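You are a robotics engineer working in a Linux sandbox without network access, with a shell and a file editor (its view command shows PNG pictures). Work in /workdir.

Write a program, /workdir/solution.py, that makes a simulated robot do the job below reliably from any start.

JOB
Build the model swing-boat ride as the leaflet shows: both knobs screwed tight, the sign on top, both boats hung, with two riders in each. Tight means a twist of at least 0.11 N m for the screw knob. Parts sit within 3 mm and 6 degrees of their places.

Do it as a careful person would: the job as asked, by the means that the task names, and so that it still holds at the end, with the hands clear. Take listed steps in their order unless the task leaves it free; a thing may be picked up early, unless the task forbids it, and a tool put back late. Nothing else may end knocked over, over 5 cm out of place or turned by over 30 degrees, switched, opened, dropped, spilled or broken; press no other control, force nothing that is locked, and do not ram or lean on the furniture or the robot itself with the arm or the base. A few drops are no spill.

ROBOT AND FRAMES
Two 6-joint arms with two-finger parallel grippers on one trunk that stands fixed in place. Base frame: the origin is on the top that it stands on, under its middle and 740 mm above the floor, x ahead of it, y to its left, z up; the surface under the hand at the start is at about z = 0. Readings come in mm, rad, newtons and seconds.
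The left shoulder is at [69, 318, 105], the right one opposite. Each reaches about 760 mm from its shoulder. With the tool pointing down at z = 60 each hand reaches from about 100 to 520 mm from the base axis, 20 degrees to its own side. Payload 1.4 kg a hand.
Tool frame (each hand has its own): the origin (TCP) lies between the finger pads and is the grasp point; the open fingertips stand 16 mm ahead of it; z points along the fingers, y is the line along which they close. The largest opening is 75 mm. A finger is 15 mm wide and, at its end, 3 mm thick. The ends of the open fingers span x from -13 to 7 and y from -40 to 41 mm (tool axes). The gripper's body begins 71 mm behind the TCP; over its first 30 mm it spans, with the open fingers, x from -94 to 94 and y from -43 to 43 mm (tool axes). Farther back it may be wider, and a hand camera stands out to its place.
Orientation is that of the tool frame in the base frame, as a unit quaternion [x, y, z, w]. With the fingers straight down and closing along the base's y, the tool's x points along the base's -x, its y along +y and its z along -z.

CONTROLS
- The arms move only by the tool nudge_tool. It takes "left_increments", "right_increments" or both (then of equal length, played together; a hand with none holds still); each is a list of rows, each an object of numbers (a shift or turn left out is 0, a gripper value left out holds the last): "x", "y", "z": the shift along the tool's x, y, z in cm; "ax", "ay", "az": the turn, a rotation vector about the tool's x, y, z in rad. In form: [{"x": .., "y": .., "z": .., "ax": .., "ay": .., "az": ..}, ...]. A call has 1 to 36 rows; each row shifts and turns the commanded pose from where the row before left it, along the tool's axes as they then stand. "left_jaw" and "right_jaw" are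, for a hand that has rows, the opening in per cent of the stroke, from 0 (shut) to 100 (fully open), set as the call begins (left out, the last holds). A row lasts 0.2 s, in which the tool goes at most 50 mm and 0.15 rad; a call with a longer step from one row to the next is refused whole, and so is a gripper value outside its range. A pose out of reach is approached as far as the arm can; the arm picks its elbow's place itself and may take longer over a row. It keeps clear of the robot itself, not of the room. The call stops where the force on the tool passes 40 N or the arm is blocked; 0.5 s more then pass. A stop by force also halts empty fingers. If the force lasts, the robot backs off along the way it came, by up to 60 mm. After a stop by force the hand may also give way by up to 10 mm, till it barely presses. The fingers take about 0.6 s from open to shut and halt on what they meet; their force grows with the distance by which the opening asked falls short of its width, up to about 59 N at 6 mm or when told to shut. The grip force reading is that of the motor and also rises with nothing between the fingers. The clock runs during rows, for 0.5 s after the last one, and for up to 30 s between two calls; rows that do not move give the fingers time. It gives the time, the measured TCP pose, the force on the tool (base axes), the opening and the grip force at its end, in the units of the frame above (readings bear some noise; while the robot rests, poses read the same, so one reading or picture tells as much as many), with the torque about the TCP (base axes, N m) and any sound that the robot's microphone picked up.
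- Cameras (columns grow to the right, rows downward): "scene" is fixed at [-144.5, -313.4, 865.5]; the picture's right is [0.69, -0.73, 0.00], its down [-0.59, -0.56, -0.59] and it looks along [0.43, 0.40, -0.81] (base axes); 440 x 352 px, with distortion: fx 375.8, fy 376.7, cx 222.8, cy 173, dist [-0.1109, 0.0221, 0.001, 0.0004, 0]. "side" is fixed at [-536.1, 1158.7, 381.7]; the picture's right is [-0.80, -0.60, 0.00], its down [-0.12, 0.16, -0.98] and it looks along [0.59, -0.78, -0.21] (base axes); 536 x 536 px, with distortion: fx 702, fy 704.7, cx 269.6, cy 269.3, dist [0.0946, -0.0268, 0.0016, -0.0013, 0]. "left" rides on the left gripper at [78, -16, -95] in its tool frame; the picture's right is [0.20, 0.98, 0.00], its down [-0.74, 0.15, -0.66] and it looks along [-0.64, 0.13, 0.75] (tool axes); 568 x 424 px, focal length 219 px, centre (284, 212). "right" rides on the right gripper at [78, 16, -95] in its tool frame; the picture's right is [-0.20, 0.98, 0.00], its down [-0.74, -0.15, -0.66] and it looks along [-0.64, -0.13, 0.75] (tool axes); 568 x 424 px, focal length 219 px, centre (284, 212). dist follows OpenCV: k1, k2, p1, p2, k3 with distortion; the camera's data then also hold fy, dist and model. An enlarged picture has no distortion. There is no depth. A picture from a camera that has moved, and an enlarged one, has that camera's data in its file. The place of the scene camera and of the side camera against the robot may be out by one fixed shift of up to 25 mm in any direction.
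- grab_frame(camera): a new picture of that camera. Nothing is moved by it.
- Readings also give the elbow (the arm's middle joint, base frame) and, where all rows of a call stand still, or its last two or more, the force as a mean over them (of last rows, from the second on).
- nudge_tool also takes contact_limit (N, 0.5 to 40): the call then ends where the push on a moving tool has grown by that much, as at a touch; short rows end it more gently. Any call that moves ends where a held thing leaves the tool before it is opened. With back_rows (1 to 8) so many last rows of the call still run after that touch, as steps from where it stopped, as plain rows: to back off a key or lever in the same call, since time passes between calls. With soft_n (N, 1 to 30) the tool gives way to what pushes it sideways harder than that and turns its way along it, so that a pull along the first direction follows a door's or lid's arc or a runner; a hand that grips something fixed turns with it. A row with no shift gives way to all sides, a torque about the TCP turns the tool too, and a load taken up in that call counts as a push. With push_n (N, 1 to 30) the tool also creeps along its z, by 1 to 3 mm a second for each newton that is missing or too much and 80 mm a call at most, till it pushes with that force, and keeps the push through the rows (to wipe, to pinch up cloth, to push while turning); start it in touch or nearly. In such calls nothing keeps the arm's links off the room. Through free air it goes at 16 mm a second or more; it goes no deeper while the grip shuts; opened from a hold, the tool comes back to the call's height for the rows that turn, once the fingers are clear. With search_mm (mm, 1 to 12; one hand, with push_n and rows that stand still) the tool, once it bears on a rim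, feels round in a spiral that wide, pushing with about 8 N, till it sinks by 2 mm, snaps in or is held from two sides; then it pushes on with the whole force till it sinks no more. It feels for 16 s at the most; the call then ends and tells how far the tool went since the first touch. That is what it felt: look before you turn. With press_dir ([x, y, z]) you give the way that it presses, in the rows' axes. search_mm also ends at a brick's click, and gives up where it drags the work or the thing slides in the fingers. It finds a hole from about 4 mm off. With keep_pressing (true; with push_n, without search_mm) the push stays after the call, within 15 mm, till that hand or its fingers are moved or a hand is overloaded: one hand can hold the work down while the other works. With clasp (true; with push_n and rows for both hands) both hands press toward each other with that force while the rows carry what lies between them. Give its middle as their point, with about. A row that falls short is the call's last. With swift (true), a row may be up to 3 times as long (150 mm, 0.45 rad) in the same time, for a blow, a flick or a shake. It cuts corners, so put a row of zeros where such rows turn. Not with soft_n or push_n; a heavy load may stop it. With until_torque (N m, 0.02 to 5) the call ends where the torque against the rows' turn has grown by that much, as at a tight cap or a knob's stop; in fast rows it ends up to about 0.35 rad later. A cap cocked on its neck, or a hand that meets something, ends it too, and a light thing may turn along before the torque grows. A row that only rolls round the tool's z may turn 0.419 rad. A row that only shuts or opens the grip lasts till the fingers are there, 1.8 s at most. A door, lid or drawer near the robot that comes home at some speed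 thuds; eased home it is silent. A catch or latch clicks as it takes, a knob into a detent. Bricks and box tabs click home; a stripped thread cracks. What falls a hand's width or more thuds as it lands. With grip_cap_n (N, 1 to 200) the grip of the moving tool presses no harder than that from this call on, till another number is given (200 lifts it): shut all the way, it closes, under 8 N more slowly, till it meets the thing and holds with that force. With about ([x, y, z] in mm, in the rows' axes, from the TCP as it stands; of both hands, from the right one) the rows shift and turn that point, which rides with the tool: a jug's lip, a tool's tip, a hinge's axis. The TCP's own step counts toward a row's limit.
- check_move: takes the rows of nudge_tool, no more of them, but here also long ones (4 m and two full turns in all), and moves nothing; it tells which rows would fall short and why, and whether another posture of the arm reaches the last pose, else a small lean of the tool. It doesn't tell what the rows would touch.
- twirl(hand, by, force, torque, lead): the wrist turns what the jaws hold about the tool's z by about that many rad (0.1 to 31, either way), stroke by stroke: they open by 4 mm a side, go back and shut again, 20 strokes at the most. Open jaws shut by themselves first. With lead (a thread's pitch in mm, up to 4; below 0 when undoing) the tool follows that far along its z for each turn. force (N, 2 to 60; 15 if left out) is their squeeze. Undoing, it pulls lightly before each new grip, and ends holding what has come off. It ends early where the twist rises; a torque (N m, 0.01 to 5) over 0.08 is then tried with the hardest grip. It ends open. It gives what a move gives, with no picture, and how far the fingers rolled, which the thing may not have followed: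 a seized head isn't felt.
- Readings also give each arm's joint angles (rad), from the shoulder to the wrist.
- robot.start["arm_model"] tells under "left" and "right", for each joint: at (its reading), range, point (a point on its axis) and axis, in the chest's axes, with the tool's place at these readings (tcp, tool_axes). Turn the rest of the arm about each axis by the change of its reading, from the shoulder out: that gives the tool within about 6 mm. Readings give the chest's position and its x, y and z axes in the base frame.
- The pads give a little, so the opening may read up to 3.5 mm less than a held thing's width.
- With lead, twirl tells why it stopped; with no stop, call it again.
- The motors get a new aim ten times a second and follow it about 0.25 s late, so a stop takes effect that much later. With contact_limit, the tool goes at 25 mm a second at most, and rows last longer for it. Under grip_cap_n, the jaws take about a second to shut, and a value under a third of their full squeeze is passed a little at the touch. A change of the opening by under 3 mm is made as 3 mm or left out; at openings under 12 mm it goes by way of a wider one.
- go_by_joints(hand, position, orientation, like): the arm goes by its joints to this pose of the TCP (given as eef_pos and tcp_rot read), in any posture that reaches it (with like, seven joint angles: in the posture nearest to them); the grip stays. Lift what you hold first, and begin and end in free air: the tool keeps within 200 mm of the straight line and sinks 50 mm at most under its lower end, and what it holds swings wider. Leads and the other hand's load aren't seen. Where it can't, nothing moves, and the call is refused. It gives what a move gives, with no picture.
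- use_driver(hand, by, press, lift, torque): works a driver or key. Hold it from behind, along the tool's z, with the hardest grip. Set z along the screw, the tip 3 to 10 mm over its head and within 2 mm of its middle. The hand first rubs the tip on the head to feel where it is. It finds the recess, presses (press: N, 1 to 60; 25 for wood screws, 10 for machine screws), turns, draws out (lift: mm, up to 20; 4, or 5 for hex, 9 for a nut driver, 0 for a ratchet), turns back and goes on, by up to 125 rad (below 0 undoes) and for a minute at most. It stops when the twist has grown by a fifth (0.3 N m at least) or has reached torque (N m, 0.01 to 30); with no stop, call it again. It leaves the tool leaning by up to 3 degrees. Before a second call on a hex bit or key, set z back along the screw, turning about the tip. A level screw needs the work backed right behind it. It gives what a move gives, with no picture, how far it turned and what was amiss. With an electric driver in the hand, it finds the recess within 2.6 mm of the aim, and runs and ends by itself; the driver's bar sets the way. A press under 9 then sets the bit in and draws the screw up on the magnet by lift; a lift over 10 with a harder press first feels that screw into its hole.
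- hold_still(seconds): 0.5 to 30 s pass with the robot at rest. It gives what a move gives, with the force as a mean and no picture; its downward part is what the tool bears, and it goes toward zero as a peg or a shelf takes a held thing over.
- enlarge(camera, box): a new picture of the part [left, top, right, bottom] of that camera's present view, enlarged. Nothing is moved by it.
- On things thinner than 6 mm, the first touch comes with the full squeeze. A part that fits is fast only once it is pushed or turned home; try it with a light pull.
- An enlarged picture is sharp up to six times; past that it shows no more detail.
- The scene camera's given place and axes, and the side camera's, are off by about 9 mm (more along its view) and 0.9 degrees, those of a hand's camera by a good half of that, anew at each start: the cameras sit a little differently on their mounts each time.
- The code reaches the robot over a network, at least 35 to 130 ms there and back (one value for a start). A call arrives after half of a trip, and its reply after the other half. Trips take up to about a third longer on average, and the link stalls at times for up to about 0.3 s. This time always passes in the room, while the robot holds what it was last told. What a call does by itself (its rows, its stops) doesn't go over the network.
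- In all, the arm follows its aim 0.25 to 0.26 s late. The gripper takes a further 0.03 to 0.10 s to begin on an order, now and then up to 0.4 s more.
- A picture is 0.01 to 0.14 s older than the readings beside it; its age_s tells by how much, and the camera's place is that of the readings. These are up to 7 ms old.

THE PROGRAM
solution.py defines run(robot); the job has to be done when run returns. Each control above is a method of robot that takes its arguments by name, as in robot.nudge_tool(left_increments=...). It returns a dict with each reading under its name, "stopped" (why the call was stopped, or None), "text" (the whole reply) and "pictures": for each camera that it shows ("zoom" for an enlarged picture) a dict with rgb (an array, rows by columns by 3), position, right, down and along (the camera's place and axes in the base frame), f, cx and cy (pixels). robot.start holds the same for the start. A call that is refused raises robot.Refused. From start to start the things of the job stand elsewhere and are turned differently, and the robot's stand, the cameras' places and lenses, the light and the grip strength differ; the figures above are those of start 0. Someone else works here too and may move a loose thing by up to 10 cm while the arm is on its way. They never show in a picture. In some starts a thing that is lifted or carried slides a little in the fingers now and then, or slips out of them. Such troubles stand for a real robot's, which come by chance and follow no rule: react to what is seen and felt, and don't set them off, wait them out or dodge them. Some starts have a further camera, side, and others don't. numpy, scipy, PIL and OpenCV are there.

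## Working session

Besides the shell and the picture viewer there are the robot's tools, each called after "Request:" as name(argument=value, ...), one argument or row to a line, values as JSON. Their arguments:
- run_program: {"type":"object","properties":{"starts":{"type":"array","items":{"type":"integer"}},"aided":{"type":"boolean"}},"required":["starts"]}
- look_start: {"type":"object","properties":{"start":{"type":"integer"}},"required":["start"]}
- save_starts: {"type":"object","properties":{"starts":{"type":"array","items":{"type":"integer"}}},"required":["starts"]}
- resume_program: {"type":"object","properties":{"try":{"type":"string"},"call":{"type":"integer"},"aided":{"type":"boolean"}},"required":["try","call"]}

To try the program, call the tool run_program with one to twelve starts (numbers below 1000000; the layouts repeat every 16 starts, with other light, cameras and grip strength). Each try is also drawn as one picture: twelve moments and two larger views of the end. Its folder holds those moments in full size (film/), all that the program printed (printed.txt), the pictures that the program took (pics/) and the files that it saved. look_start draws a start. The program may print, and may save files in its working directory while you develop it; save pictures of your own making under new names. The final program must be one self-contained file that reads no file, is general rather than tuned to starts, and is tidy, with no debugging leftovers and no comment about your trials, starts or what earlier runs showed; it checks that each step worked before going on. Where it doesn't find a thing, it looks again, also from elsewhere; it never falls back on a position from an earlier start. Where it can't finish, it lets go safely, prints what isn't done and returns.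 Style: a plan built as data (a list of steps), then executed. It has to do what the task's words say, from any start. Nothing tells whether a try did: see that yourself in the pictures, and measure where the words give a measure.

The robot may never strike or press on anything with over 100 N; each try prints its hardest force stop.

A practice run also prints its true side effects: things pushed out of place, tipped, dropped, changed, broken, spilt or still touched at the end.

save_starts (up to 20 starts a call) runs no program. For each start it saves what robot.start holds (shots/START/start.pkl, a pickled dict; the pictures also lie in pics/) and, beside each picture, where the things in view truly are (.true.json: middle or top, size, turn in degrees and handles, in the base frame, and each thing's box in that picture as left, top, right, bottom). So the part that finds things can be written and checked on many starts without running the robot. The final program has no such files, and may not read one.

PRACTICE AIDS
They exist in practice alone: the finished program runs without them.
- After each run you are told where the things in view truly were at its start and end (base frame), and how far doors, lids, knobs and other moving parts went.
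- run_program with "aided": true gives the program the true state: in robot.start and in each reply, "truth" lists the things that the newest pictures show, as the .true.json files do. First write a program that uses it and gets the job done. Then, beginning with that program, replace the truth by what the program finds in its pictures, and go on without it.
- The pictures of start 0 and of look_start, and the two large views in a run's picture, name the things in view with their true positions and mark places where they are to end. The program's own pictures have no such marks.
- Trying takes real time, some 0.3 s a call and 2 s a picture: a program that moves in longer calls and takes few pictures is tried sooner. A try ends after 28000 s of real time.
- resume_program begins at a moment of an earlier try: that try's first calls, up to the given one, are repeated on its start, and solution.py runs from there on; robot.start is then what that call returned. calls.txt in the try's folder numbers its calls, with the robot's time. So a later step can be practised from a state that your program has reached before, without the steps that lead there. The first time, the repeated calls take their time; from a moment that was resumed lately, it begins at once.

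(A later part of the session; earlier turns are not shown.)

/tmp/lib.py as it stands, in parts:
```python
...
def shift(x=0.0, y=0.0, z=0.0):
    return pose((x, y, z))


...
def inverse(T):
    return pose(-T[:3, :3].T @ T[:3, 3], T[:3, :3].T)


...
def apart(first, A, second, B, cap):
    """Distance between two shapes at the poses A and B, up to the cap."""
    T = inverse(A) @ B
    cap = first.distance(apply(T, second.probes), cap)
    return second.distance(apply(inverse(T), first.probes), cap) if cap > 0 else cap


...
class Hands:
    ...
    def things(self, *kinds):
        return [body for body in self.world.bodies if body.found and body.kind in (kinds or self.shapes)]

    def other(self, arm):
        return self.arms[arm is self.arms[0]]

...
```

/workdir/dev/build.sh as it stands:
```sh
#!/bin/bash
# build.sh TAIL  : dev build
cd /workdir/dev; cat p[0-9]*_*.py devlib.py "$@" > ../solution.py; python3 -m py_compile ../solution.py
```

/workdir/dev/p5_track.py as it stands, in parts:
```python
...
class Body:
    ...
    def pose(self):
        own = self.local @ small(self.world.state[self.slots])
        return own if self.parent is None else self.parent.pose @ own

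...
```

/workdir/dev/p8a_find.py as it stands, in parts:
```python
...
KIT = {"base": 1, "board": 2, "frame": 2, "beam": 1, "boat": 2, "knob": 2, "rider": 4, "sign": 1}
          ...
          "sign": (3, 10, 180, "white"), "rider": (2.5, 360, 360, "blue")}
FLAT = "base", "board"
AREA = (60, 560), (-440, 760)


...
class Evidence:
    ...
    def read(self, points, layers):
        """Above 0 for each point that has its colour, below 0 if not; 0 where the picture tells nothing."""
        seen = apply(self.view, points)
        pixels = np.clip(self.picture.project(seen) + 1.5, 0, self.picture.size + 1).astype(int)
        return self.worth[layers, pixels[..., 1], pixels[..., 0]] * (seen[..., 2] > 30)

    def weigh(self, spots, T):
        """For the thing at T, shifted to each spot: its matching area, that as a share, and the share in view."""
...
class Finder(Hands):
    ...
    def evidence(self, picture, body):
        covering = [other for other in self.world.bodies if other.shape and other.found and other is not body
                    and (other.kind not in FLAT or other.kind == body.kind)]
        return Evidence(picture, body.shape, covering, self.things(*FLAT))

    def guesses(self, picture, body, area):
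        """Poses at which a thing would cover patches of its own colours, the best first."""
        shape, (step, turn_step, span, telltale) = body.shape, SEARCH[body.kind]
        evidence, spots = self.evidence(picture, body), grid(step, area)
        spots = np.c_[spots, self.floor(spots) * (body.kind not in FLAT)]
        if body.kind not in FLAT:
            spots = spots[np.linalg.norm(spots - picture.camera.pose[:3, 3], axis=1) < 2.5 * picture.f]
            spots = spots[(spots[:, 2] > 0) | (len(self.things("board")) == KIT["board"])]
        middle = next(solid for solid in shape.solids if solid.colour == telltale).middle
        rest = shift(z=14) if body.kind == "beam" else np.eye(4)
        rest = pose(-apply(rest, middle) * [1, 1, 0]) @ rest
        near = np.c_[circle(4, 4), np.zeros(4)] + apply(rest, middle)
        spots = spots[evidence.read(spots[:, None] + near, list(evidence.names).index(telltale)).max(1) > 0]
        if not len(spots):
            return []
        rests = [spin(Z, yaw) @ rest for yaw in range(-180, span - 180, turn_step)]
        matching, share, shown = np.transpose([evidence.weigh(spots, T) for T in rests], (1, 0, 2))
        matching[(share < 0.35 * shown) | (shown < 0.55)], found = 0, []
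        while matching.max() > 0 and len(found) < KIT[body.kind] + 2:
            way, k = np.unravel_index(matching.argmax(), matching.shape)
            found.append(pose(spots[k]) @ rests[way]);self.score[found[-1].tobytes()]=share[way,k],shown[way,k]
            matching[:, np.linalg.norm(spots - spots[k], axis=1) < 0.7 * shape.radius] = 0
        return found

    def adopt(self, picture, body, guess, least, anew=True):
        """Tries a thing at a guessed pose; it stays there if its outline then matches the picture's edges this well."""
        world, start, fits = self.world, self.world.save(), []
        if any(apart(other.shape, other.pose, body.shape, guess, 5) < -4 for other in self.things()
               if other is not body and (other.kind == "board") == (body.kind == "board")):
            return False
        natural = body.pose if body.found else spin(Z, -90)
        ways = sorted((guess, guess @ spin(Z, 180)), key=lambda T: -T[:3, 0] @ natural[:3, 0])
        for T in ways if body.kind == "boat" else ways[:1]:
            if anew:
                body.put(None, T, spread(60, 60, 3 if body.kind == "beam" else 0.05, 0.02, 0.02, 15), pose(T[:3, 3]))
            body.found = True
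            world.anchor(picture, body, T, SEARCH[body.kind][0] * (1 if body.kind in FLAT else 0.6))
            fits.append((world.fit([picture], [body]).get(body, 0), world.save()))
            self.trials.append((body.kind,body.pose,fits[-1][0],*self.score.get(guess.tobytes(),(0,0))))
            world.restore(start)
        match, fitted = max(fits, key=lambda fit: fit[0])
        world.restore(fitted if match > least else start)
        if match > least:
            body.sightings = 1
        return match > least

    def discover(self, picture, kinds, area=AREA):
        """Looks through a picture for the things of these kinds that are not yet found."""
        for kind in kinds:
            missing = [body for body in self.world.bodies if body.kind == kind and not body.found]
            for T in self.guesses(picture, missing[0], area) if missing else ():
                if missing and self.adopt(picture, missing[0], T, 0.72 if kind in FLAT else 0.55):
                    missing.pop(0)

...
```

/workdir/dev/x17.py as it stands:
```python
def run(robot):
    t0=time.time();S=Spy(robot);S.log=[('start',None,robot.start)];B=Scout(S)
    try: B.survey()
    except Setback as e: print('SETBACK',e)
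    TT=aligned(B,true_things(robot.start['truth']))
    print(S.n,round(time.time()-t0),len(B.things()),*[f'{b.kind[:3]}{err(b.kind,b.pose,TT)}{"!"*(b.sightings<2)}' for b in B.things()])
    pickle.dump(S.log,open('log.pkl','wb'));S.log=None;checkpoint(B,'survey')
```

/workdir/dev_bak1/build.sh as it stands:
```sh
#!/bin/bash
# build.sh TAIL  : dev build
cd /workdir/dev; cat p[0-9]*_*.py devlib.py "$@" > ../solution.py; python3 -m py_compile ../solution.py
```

View /tmp/m0.png

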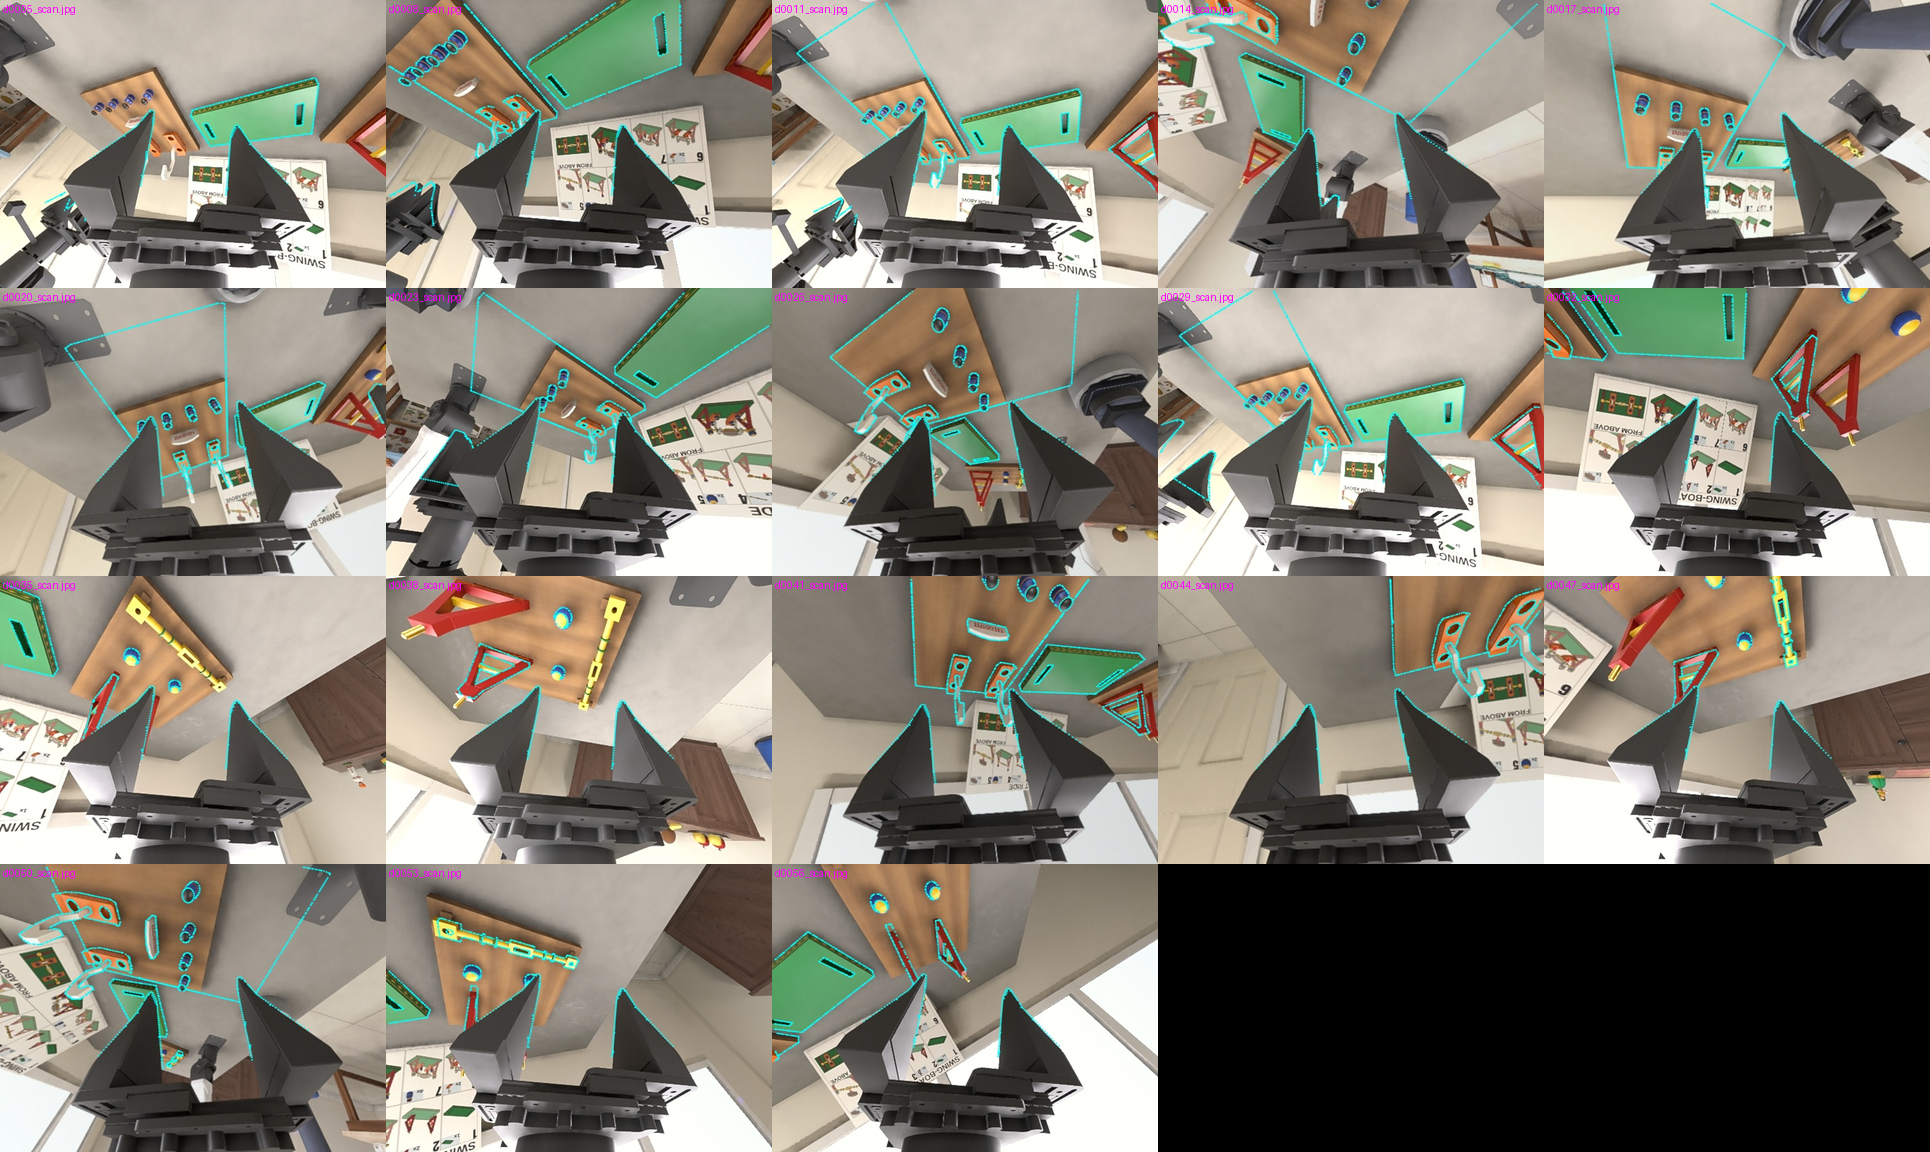

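View /tmp/m.png

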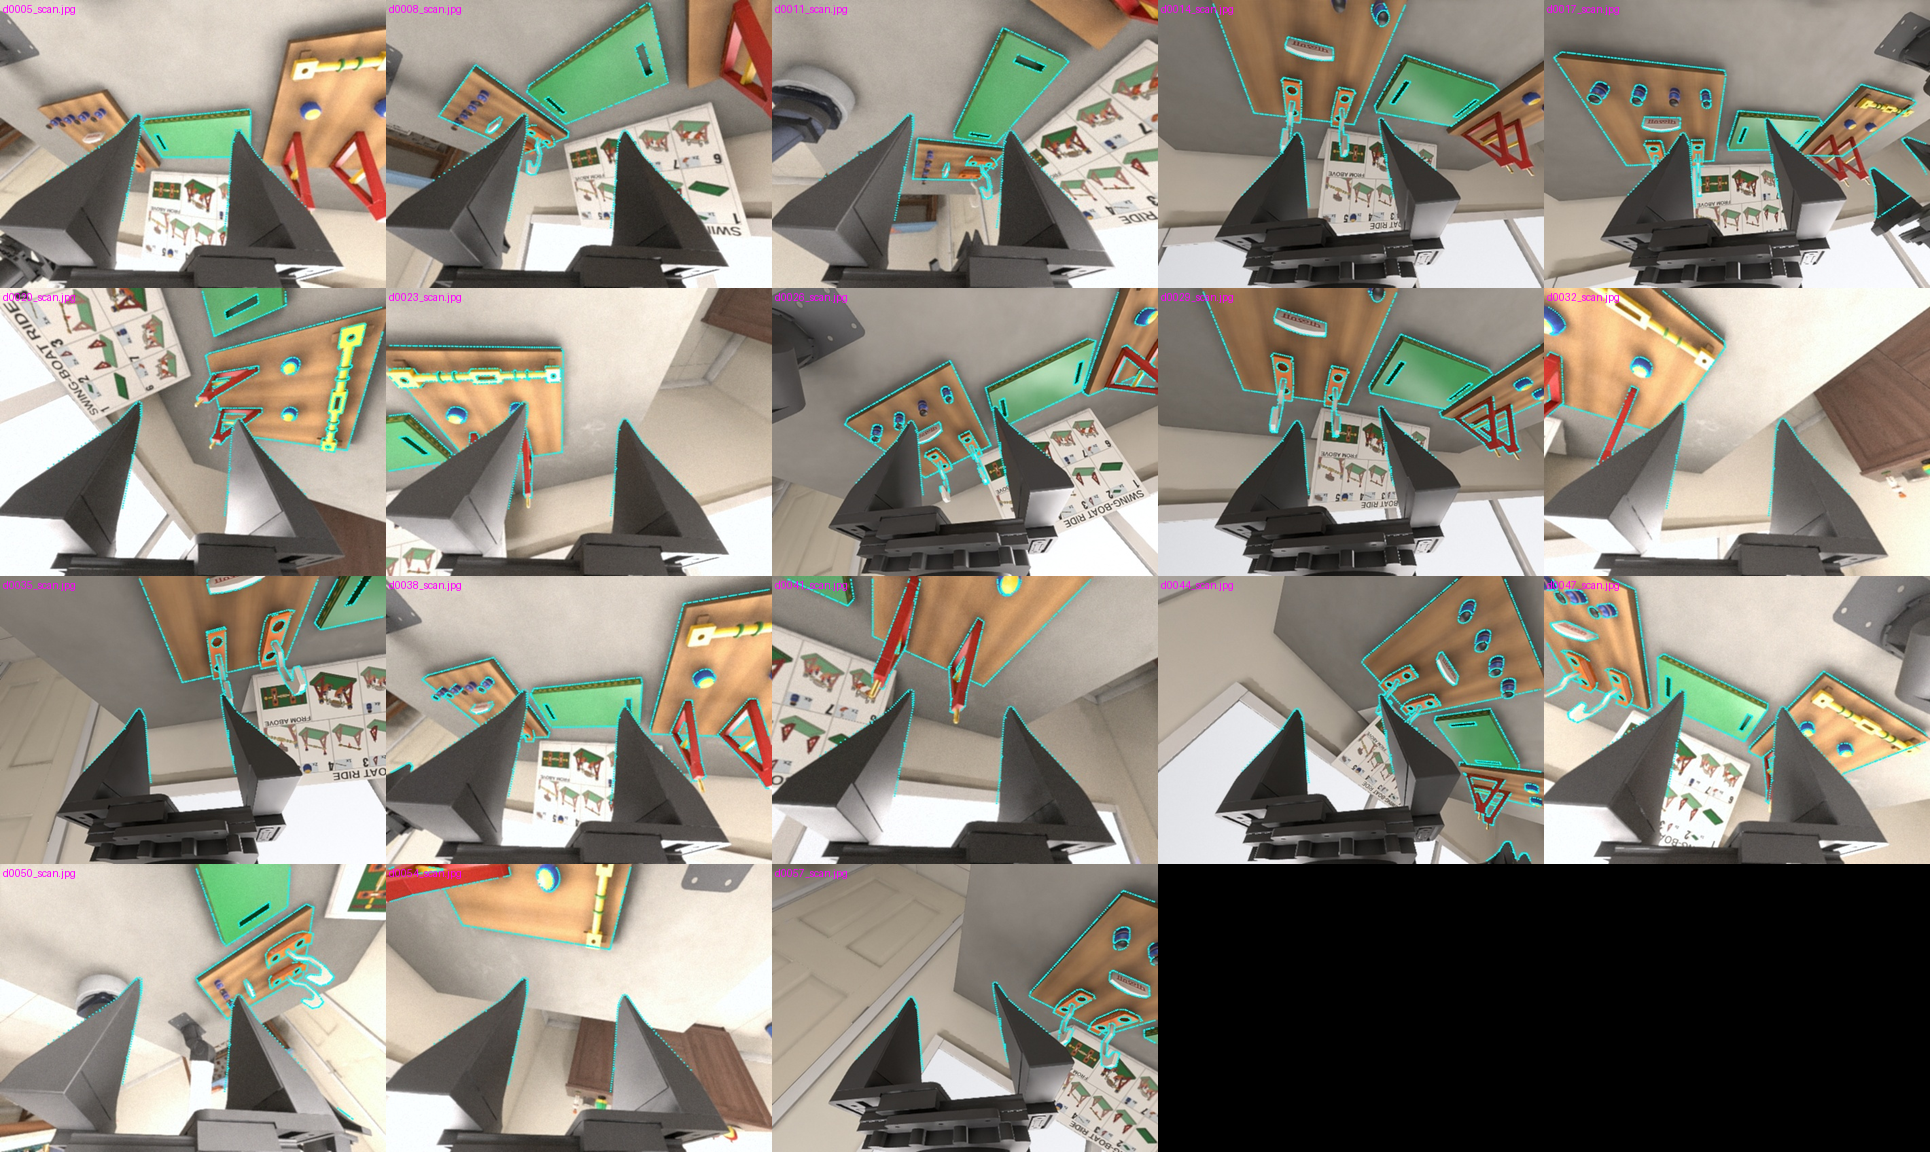

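```bash
cd /workdir/dev; export OMP_NUM_THREADS=1; python3 - <<'E'
s=open('p8a_find.py').read()
a=s.index("    def discover(")
s=s[:a]+'''    def discover(self, picture, kinds):
        """Looks through a picture for the things of these kinds that are not yet found."""
        for kind in kinds:
            for body in [body for body in self.world.bodies if body.kind == kind and not body.found]:
                if not any(self.adopt(picture, body, T, SURE[kind in FLAT]) for T in self.guesses(picture, body, AREA)):
                    break

    def confirm(self, picture, body, match):
        """Where a thing matched poorly, seeks it round its place; it counts as lost if its colours are gone from there."""
        if match > SURE[body.kind in FLAT] - 0.1:
            body.sightings += 1
            return
        _, (share,), (shown,) = self.evidence(picture, body).weigh(np.zeros((1, 3)), body.pose)
        if shown < 0.6 or np.linalg.norm((inverse(picture.camera.pose) @ body.pose)[:3, 3]) > 2.3 * picture.f:
            return
        area = np.clip(body.pose[:2, 3:] + [-125, 125], *np.array(AREA).T[..., None])
        least = max(SURE[body.kind in FLAT], match + 0.15)
        if not any(self.adopt(picture, body, T, least) for T in self.guesses(picture, body, area)):
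            body.found = share > -0.15 * shown and (match > 0.3 or body.sightings > 1)
'''
s=s.replace('''FLAT = "base", "board"
''','''FLAT = "base", "board"
SURE = 0.58, 0.72
''')
s=s.replace('''        if any(apart(other.shape, other.pose, body.shape, guess, 5) < -4 for other in self.things()
               if other is not body and (other.kind == "board") == (body.kind == "board")):''','''        if any(apart(other.shape, other.pose, body.shape, shift(z=6) @ guess, 5) < -4 for other in self.things()
               if other is not body and (other.kind in FLAT) == (body.kind in FLAT)):''')
s=s.replace("len(found) < KIT[body.kind] + 2","len(found) < 3")
open('p8a_find.py','w').write(s)
E
./build.sh x17.py
```

```text
(no output)
```

Request:
run_program(
  starts=[0,2,11,15],
  aided=true,
)

```text
start 0: the program ran to its end; ended at 56 s after 23 calls; force stops 0; side effects: none; picture: runs/041_start0/film.png
truly, at the start (base frame, mm): ride base middle [338.0, 174.0, 11.0], turned -79.0 degrees; a-frame middle [374.0, 496.0, 91.0], turned -100.0 degrees; a-frame middle [357.0, 398.0, 91.0], turned -100.0 degrees; cross beam middle [187.0, 499.0, 34.0], turned -100.0 degrees; swing boat middle [389.0, -34.0, 88.0], turned -85.0 degrees; swing boat middle [398.0, -134.0, 88.0], turned -85.0 degrees; rider doll middle [218.0, -35.0, 39.0], turned -85.0 degrees; rider doll middle [223.0, -90.0, 39.0], turned -85.0 degrees; rider doll middle [228.0, -145.0, 39.0], turned -85.0 degrees; rider doll middle [234.0, -199.0, 39.0], turned -85.0 degrees; ride sign middle [291.0, -114.0, 33.0], turned -85.0 degrees; screw knob middle [261.0, 516.0, 34.0], turned -100.0 degrees; screw knob middle [244.0, 418.0, 34.0], turned -100.0 degrees; frame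 board middle [295.0, 480.0, 14.0], turned -100.0 degrees; boat board middle [326.0, -111.0, 10.0], turned -85.0 degrees
truly, at the end (base frame, mm): ride base middle [338.0, 174.0, 11.0], turned -79.0 degrees; a-frame middle [374.0, 496.0, 91.0], turned -100.0 degrees; a-frame middle [357.0, 398.0, 91.0], turned -100.0 degrees; cross beam middle [187.0, 499.0, 34.0], turned -100.0 degrees; swing boat middle [389.0, -34.0, 88.0], turned -85.0 degrees; swing boat middle [398.0, -134.0, 88.0], turned -85.0 degrees; rider doll middle [218.0, -35.0, 39.0], turned -85.0 degrees; rider doll middle [223.0, -90.0, 39.0], turned -85.0 degrees; rider doll middle [228.0, -145.0, 39.0], turned -85.0 degrees; rider doll middle [234.0, -199.0, 39.0], turned -85.0 degrees; ride sign middle [291.0, -114.0, 33.0], turned -85.0 degrees; screw knob middle [261.0, 516.0, 34.0], turned -100.0 degrees; screw knob middle [244.0, 418.0, 34.0], turned -100.0 degrees; boat board middle [326.0, -111.0, 10.0], turned -85.0 degrees; frame board middle [295.0, 480.0, 14.0], turned -100.0 degrees
23 39 15 bas(0,0) boa(1,0) boa(1,0) fra(1,0) fra(4,1) bea(1,0) boa(1,0) boa(0,0) kno(1,0) kno(1,0) rid(1,0) rid(1,0) rid(2,0) rid(2,0) sig(1,0)
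== checkpoint survey 23 t 56.3

start 2: the program ran to its end; ended at 87 s after 41 calls; force stops 0; side effects: none; picture: runs/041_start2/film.png
truly, at the start (base frame, mm): ride base middle [336.0, 77.0, 11.0], turned -89.0 degrees; a-frame middle [380.0, 386.0, 91.0], turned -93.0 degrees; a-frame middle [375.0, 286.0, 91.0], turned -93.0 degrees; cross beam middle [194.0, 365.0, 34.0], turned -93.0 degrees; swing boat middle [395.0, -138.0, 88.0], turned -87.0 degrees; swing boat middle [401.0, -238.0, 88.0], turned -87.0 degrees; rider doll middle [224.0, -133.0, 39.0], turned -87.0 degrees; rider doll middle [227.0, -188.0, 39.0], turned -87.0 degrees; rider doll middle [231.0, -243.0, 39.0], turned -87.0 degrees; rider doll middle [234.0, -298.0, 39.0], turned -87.0 degrees; ride sign middle [294.0, -214.0, 33.0], turned -87.0 degrees; screw knob middle [265.0, 392.0, 34.0], turned -93.0 degrees; screw knob middle [260.0, 292.0, 34.0], turned -93.0 degrees; boat board middle [329.0, -212.0, 10.0], turned -87.0 degrees; frame board middle [304.0, 360.0, 14.0], turned -93.0 degrees; swing-boat ride leaflet middle [612.0, 62.0, 133.0], turned -91.0 degrees
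truly, at the end (base frame, mm): ride base middle [336.0, 77.0, 11.0], turned -89.0 degrees; a-frame middle [380.0, 386.0, 91.0], turned -93.0 degrees; a-frame middle [375.0, 286.0, 91.0], turned -93.0 degrees; cross beam middle [194.0, 365.0, 34.0], turned -93.0 degrees; swing boat middle [395.0, -138.0, 88.0], turned -87.0 degrees; swing boat middle [401.0, -238.0, 88.0], turned -87.0 degrees; rider doll middle [224.0, -133.0, 39.0], turned -87.0 degrees; rider doll middle [227.0, -188.0, 39.0], turned -87.0 degrees; rider doll middle [231.0, -243.0, 39.0], turned -87.0 degrees; rider doll middle [234.0, -298.0, 39.0], turned -87.0 degrees; ride sign middle [294.0, -214.0, 33.0], turned -87.0 degrees; screw knob middle [265.0, 392.0, 34.0], turned -93.0 degrees; screw knob middle [260.0, 292.0, 34.0], turned -93.0 degrees; frame board middle [304.0, 360.0, 14.0], turned -93.0 degrees; boat board middle [329.0, -212.0, 10.0], turned -87.0 degrees
41 58 15 bas(0,0) boa(2,1) boa(3,0) fra(2,0) fra(3,1) bea(3,0) boa(1,1) boa(2,0) kno(3,0) kno(2,0) rid(2,0) rid(2,0) rid(4,0) rid(3,0) sig(2,1)
== checkpoint survey 41 t 87.0

start 11: the program ran to its end; ended at 55 s after 23 calls; force stops 0; side effects: none; picture: runs/041_start11/film.png
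truly, at the start (base frame, mm): ride base middle [323.0, 261.0, 11.0], turned -91.0 degrees; a-frame middle [394.0, 582.0, 91.0], turned -92.0 degrees; a-frame middle [391.0, 482.0, 91.0], turned -92.0 degrees; cross beam middle [208.0, 558.0, 34.0], turned -92.0 degrees; swing boat middle [401.0, 67.0, 88.0], turned -88.0 degrees; swing boat middle [405.0, -33.0, 88.0], turned -88.0 degrees; rider doll middle [231.0, 76.0, 39.0], turned -88.0 degrees; rider doll middle [233.0, 21.0, 39.0], turned -88.0 degrees; rider doll middle [235.0, -34.0, 39.0], turned -88.0 degrees; rider doll middle [236.0, -89.0, 39.0], turned -88.0 degrees; ride sign middle [299.0, -7.0, 33.0], turned -88.0 degrees; screw knob middle [279.0, 586.0, 34.0], turned -92.0 degrees; screw knob middle [276.0, 486.0, 34.0], turned -92.0 degrees; swing-boat ride leaflet middle [609.0, 265.0, 133.0], turned -92.0 degrees; frame board middle [318.0, 555.0, 14.0], turned -92.0 degrees; boat board middle [334.0, -5.0, 10.0], turned -88.0 degrees
truly, at the end (base frame, mm): ride base middle [323.0, 261.0, 11.0], turned -91.0 degrees; a-frame middle [394.0, 582.0, 91.0], turned -92.0 degrees; a-frame middle [391.0, 482.0, 91.0], turned -92.0 degrees; cross beam middle [208.0, 558.0, 34.0], turned -92.0 degrees; swing boat middle [401.0, 67.0, 88.0], turned -88.0 degrees; swing boat middle [405.0, -33.0, 88.0], turned -88.0 degrees; rider doll middle [231.0, 76.0, 39.0], turned -88.0 degrees; rider doll middle [233.0, 21.0, 39.0], turned -88.0 degrees; rider doll middle [235.0, -34.0, 39.0], turned -88.0 degrees; rider doll middle [236.0, -89.0, 39.0], turned -88.0 degrees; ride sign middle [299.0, -7.0, 33.0], turned -88.0 degrees; screw knob middle [279.0, 586.0, 34.0], turned -92.0 degrees; screw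 knob middle [276.0, 486.0, 34.0], turned -92.0 degrees; frame board middle [318.0, 555.0, 14.0], turned -92.0 degrees; boat board middle [334.0, -5.0, 10.0], turned -88.0 degrees
23 37 15 bas(0,0) boa(3,0) boa(1,0) fra(2,0) fra(8,2) bea(2,0) boa(2,0) boa(3,0) kno(1,0) kno(1,0) rid(3,0) rid(4,0) rid(3,0) rid(3,0) sig(3,0)
== checkpoint survey 23 t 55.0

start 15: the program ran to its end; ended at 59 s after 26 calls; force stops 0; side effects: none; picture: runs/041_start15/film.png
truly, at the start (base frame, mm): ride base middle [270.0, 80.0, 11.0], turned -63.0 degrees; a-frame middle [376.0, 423.0, 91.0], turned -88.0 degrees; a-frame middle [379.0, 323.0, 91.0], turned -88.0 degrees; cross beam middle [192.0, 386.0, 34.0], turned -88.0 degrees; swing boat middle [394.0, -163.0, 88.0], turned -88.0 degrees; swing boat middle [397.0, -262.0, 88.0], turned -88.0 degrees; rider doll middle [223.0, -153.0, 39.0], turned -88.0 degrees; rider doll middle [225.0, -208.0, 39.0], turned -88.0 degrees; rider doll middle [227.0, -263.0, 39.0], turned -88.0 degrees; rider doll middle [229.0, -318.0, 39.0], turned -88.0 degrees; ride sign middle [291.0, -236.0, 33.0], turned -88.0 degrees; screw knob middle [261.0, 419.0, 34.0], turned -88.0 degrees; screw knob middle [265.0, 319.0, 34.0], turned -88.0 degrees; boat board middle [326.0, -235.0, 10.0], turned -88.0 degrees; frame board middle [302.0, 390.0, 14.0], turned -88.0 degrees; swing-boat ride leaflet middle [605.0, 95.0, 133.0], turned -94.0 degrees
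truly, at the end (base frame, mm): ride base middle [270.0, 80.0, 11.0], turned -63.0 degrees; a-frame middle [376.0, 423.0, 91.0], turned -88.0 degrees; a-frame middle [379.0, 323.0, 91.0], turned -88.0 degrees; cross beam middle [192.0, 386.0, 34.0], turned -88.0 degrees; swing boat middle [394.0, -163.0, 88.0], turned -88.0 degrees; swing boat middle [397.0, -262.0, 88.0], turned -88.0 degrees; rider doll middle [223.0, -153.0, 39.0], turned -88.0 degrees; rider doll middle [225.0, -208.0, 39.0], turned -88.0 degrees; rider doll middle [227.0, -263.0, 39.0], turned -88.0 degrees; rider doll middle [229.0, -318.0, 39.0], turned -88.0 degrees; ride sign middle [291.0, -236.0, 33.0], turned -88.0 degrees; screw knob middle [261.0, 419.0, 34.0], turned -88.0 degrees; screw knob middle [265.0, 319.0, 34.0], turned -88.0 degrees; boat board middle [326.0, -235.0, 10.0], turned -88.0 degrees; frame board middle [302.0, 390.0, 14.0], turned -88.0 degrees; swing-boat ride leaflet middle [605.0, 95.0, 133.0], turned -94.0 degrees
26 42 15 bas(0,0) boa(3,-1) boa(3,0) fra(3,0) fra(2,0) bea(2,0) boa(2,-1) boa(4,0) kno(2,0) kno(2,0) rid(2,0) rid(3,0) rid(3,0) rid(3,0) sig(3,-1)
== checkpoint survey 26 t 58.5
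```

```bash
cd /workdir/dev; cat x10.py x11.py x12.py x15.py | cut -c1-260; cat ../runs/02[78]_start0/printed.txt | tail -30 | cut -c1-220; cat ../runs/029_start0/printed.txt | head -20 | cut -c1-200
```

```text
def rel(thing,G): return fmt(gap(np.eye(4),inverse(G)@thing.pose))
def run(robot):
    B=restore(robot,'/workdir/runs/028_start0/ck_515_near.pkl')
    L=B.arms[0];base=B.things('base')[0];kn=B.things('knob')[0]
    for cap in(10,15,20,25,32,45,200):
        C=kn.pose;rel0=inverse(C)@L.pose;at=lambda a:C@spin(Z,a)@rel0
        B.jaw(L,0,cap);o=[];g=L.grip_force
        for a in(-4,-8,-12,-16,-22):
            B.follow(L,[L.joints_near(at(a))],8,False);o.append('%.1f/%.2f'%(np.degrees(gap(at(a),L.pose)[5]),B.robot.last['left_torque'][2]))
        B.send(L,[L.q+L.bias]);B.jaw(L,38);B.glide(L,at(0));base.loosen(STANDING*2);B.look(L)
        print(cap,g,*o,truth(B,'screw knob')[-1],truth(B,'ride base')[0][1],round(heading(base.pose),1))
def rel(thing,G): return fmt(gap(np.eye(4),inverse(G)@thing.pose))
def tuck(B,L,place,along,across,depth,tilt,roll=7):
    th=L.held;V=along+across-depth*Z;u,w=unit(along),unit(across)
    def at(a,c,z,part=1): return place()@shift(*(V+a*u+c*w+(depth+z)*Z))@pose(rotation=turn(np.cross(Z,u*tilt+w*roll)*np.radians(part)))@shift(*-V)
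    def low(): return np.array([u,w,Z])@(apply(inverse(place())@th.pose,V)-V-depth*Z)
    o=[];sp=B.space(L,[th])
    print('room',sp.merit([at(*a)@inverse(th.local) for a in((-5,-3,4),(3,2.5,-4.5))],[6,6],0))
    for d in(1.8,2.6,1.2,3.4):
        B.carry(L,at(-5,-3,4));B.watch(L,place()[:3,3],35,.3);B.settle(L,at(-5,-3,2.5),V,(1.3,1.3,.8));snap(B,L,'tuck')
        B.lean_to(L,at(-5,-3,-d),at(-3,3,-d-.5),at(3,2.5,-4.5),pace=1.5);o.append(low())
        if low()[2]<-2.3: break
    else: print(*[x.round(1) for x in o]);return False
    B.lean_to(L,at(3,.5,-5,0),at(2,0,-9,0));o.append(low())
    if low()[2]>-6.5: B.stir(L,at(1.5,0,-9,0),.5,1.5,1.8);o.append(low())
    if low()[2]<-5.5: B.lean_to(L,at(0,0,-depth,0));B.stir(L,at(0,0,-depth,0),1.5,1,1);o.append(low())
    B.watch(L,place()[:3,3],35,1);print(*[x.round(1) for x in o],rel(th,place()),truth(B,'ride sign'))
    return low()[2]<2.5-depth
def run(robot):
    B=restore(robot,'/workdir/runs/028_start0/ck_515_near.pkl')
    L=B.arms[0];base=B.things('base')[0];L.aim=L.q
    B.withdraw(L)
    sg=B.things('sign')[0];G=base.pose@shift(0,0,169)
    m,g,tn=B.choose(L,sg,[G,shift(z=22)@G]);print(m,g.azimuth,g.tilt,g.width)
    m=B.pick(L,sg,g);print(mt(m),L.width,fmt(gap(inverse(g.pose),sg.local)));snap(B,L,'held')
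    place=lambda:base.pose@shift(0,0,169)
    B.travel(L,shift(z=24)@place()@inverse(sg.local));B.watch(L,G[:3,3],50);snap(B,L,'over');checkpoint(B,'sign0')
    for k,(sx,sy) in enumerate(((1,-1),(-1,-1),(1,1),(-1,1),(1,-1),(-1,-1),(1,1))):
        try: ok=tuck(B,L,place,12*sx*X,3*sy*Y,11,10,10);print('   ',ok,sx,sy)
        except Setback as e: print(e);ok=False
        if ok and k>2: break
        B.glide(L,shift(z=16-(inverse(place())@sg.pose)[2,3])@L.pose,3,False);B.watch(L,G[:3,3],40,1)
    B.let_go(L,g.opening,base,spread(1,1,2,2,1,1));B.withdraw(L);m=B.look(L);print(rel(sg,place()),truth(B,'ride sign'),truth(B,'cross beam'));snap(B,L,'done')
    sg.put(base,place(),spread(.3,.3,.1,.1,.2,.3));checkpoint(B,'sign')
def run(robot):
    t0=time.time()
    B=restore(robot,'/workdir/runs/030_start0/ck_533_sign0.pkl')
    L=B.arms[0];base=B.things('base')[0];th=sg=L.held
    place=lambda:base.pose@shift(0,0,169)
    for k in range(5):
        B.fit_sign(L,place);print('  ',truth(B,'ride sign'),truth(B,'ride base'));snap(B,L,'in')
        if k<4: B.glide(L,shift(z=20)@L.pose,3,False);B.watch(L,place()[:3,3],40,1)
    B.let_go(L,30,base,spread(1,1,2,2,1,1));B.withdraw(L);m=B.look(L);print(rel(sg,place()),truth(B,'ride sign'),truth(B,'cross beam'));snap(B,L,'done')
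    sg.put(base,place(),spread(.3,.3,.1,.1,.2,.3));checkpoint(B,'sign');print(time.time()-t0)
def run(robot):
    B=restore(robot,'/workdir/runs/034_start0/ck_710_boats.pkl')
    L=B.arms[0];base=B.things('base')[0];rd=B.things('rider')[1];B.jaw(L,40)
    for az,t in((130,-5),(0,20),(180,-10),(90,0),(270,0),(130,-5),(330,30),(200,-10),(160,-5)):
        T=shift(z=65)@rd.pose@Grip((0,0,14),az,t,11,18,27).pose
        try: B.travel(L,T)
        except Setback as e: print(az,e);continue
        a=gap(T,L.pose);P=rd.pose;m=B.look(L,[(rd.pose[:3,3],50)]);b=gap(shift(z=65)@rd.pose@Grip((0,0,14),az,t,11,18,27).pose,L.pose)
        print(az,np.degrees(L.q).round(),'read',fmt(a),'seen',fmt(b),round(m.get(rd,0),2))
    print(np.degrees(B.world.state[L.offsets]),np.degrees(np.sqrt(np.diag(B.world.doubt)[L.offsets])),np.degrees(L.bias),np.degrees(L.band))
16 [(np.float64(-0.1), 0.09)] [0.13 0.26 1.66] [-0 ([277.0, 256.0, 184.0], -74.0, 0) -62.0
17 [(np.float64(0.3), 0.08)] [0.04 0.29 1.34] [ 0 ([277.0, 256.0, 184.0], -173.0, 0) -62.0
18 [(np.float64(0.1), 0.08)] [-0.01  0.3   1.09]  ([277.0, 256.0, 184.0], 86.0, 0) -62.0
== checkpoint near 467 t 770.5
19 [(np.float64(0.3), 0.01)] [0.41 0.34 0.81] [-0 ([277.0, 256.0, 183.0], -13.0, 0) -62.0
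== checkpoint near 474 t 785.1
20 [(np.float64(0.2), 0.07), (np.float64(0.6), 0.16), (np.float64(0.5), 0.11), (np.float64(0.4), 0.07), (np.float64(0.4), 0.12), (np.float64(0.3), 0.11), (np.float64(0.2), 0.13), (np.float64(0.6), 0.11)] [0.25 0.34 0.54]
== checkpoint near 488 t 804.4
21 [(np.float64(0.2), 0.11), (np.float64(0.2), 0.09), (np.float64(0.5), 0.08), (np.float64(0.8), 0.16), (np.float64(1.0), 0.19), (np.float64(1.5), 0.22), (np.float64(1.3), 0.23), (np.float64(0.8), 0.14)] [0.58 0.28 0.33]
== checkpoint near 502 t 823.1
22 [(np.float64(1.1), 0.2), (np.float64(1.3), 0.27), (np.float64(1.2), 0.23), (np.float64(1.5), 0.23), (np.float64(1.3), 0.24), (np.float64(1.1), 0.22), (np.float64(1.6), 0.21)] [0.51 0.16 0.3 ] [-0 ([277.0, 257.0, 183.0
== checkpoint near 515 t 841.0
   # 516 left hand out of reach, approached as far as the arm can row 8 (row 8: joint 4 at its end (1 is at the shoulder); short by 3.0 mm and 0.0 rad)
Traceback (most recent call last):
  File "solution.py", line 1125, in run
    B.glide(L,shift(z=25)@L.pose@shift(z=-15));snap(B,L,'tight');checkpoint(B,'tight')
    ~~~~~~~^^^^^^^^^^^^^^^^^^^^^^^^^^^^^^^^^^^
  File "solution.py", line 908, in glide
    self.follow(arm, [arm.joints_near(between(start, T, (k + 1) / count)) for k in range(count)], pace, free)
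    ~~~~~~~~~~~^^^^^^^^^^^^^^^^^^^^^^^^^^^^^^^^^^^^^^^^^^^^^^^^^^^^^^^^^^^^^^^^^^^^^^^^^^^^^^^^^^^^^^^^^^^^^^
  File "solution.py", line 896, in follow
    self.send(arm, commands)
    ~~~~~~~~~^^^^^^^^^^^^^^^
  File "solution.py", line 883, in send
    raise Setback(f"the {arm.name} arm stopped: {reply['stopped'] or 'out of reach'}")
<run_path>.Setback: the left arm stopped: out of reach
10 12.7 1.0/0.10 0.8/0.15 0.8/0.18 0.8/0.13 1.5/0.18 ([277.0, 257.0, 183.0], 161.0, 0) -62.0 -62.1
15 12.2 1.0/0.13 1.0/0.02 1.2/0.13 0.8/0.15 1.4/0.17 ([277.0, 256.0, 183.0], 161.0, 0) -62.0 -62.0
20 15.8 0.8/0.13 1.4/0.19 0.8/0.13 1.1/0.16 2.1/0.24 ([277.0, 256.0, 183.0], 160.0, 0) -62.0 -62.0
25 22.3 1.1/0.24 1.4/0.21 1.1/0.13 1.2/0.16 1.9/0.18 ([277.0, 256.0, 183.0], 159.0, 0) -62.0 -61.9
32 29.2 1.7/0.33 1.7/0.32 1.5/0.04 1.1/0.03 1.9/0.28 ([278.0, 257.0, 183.0], 157.0, 0) -63.0 -62.3
45 40.7 1.8/0.36 2.4/0.39 2.1/0.30 2.2/0.36 2.2/0.36 ([281.0, 259.0, 183.0], 149.0, 0) -68.0 -66.8
200 59.2 1.9/0.31 2.3/0.28 2.2/0.29 2.5/0.39 2.3/0.40 ([283.0, 262.0, 183.0], 131.0, 0) -84.0 -77.0
```

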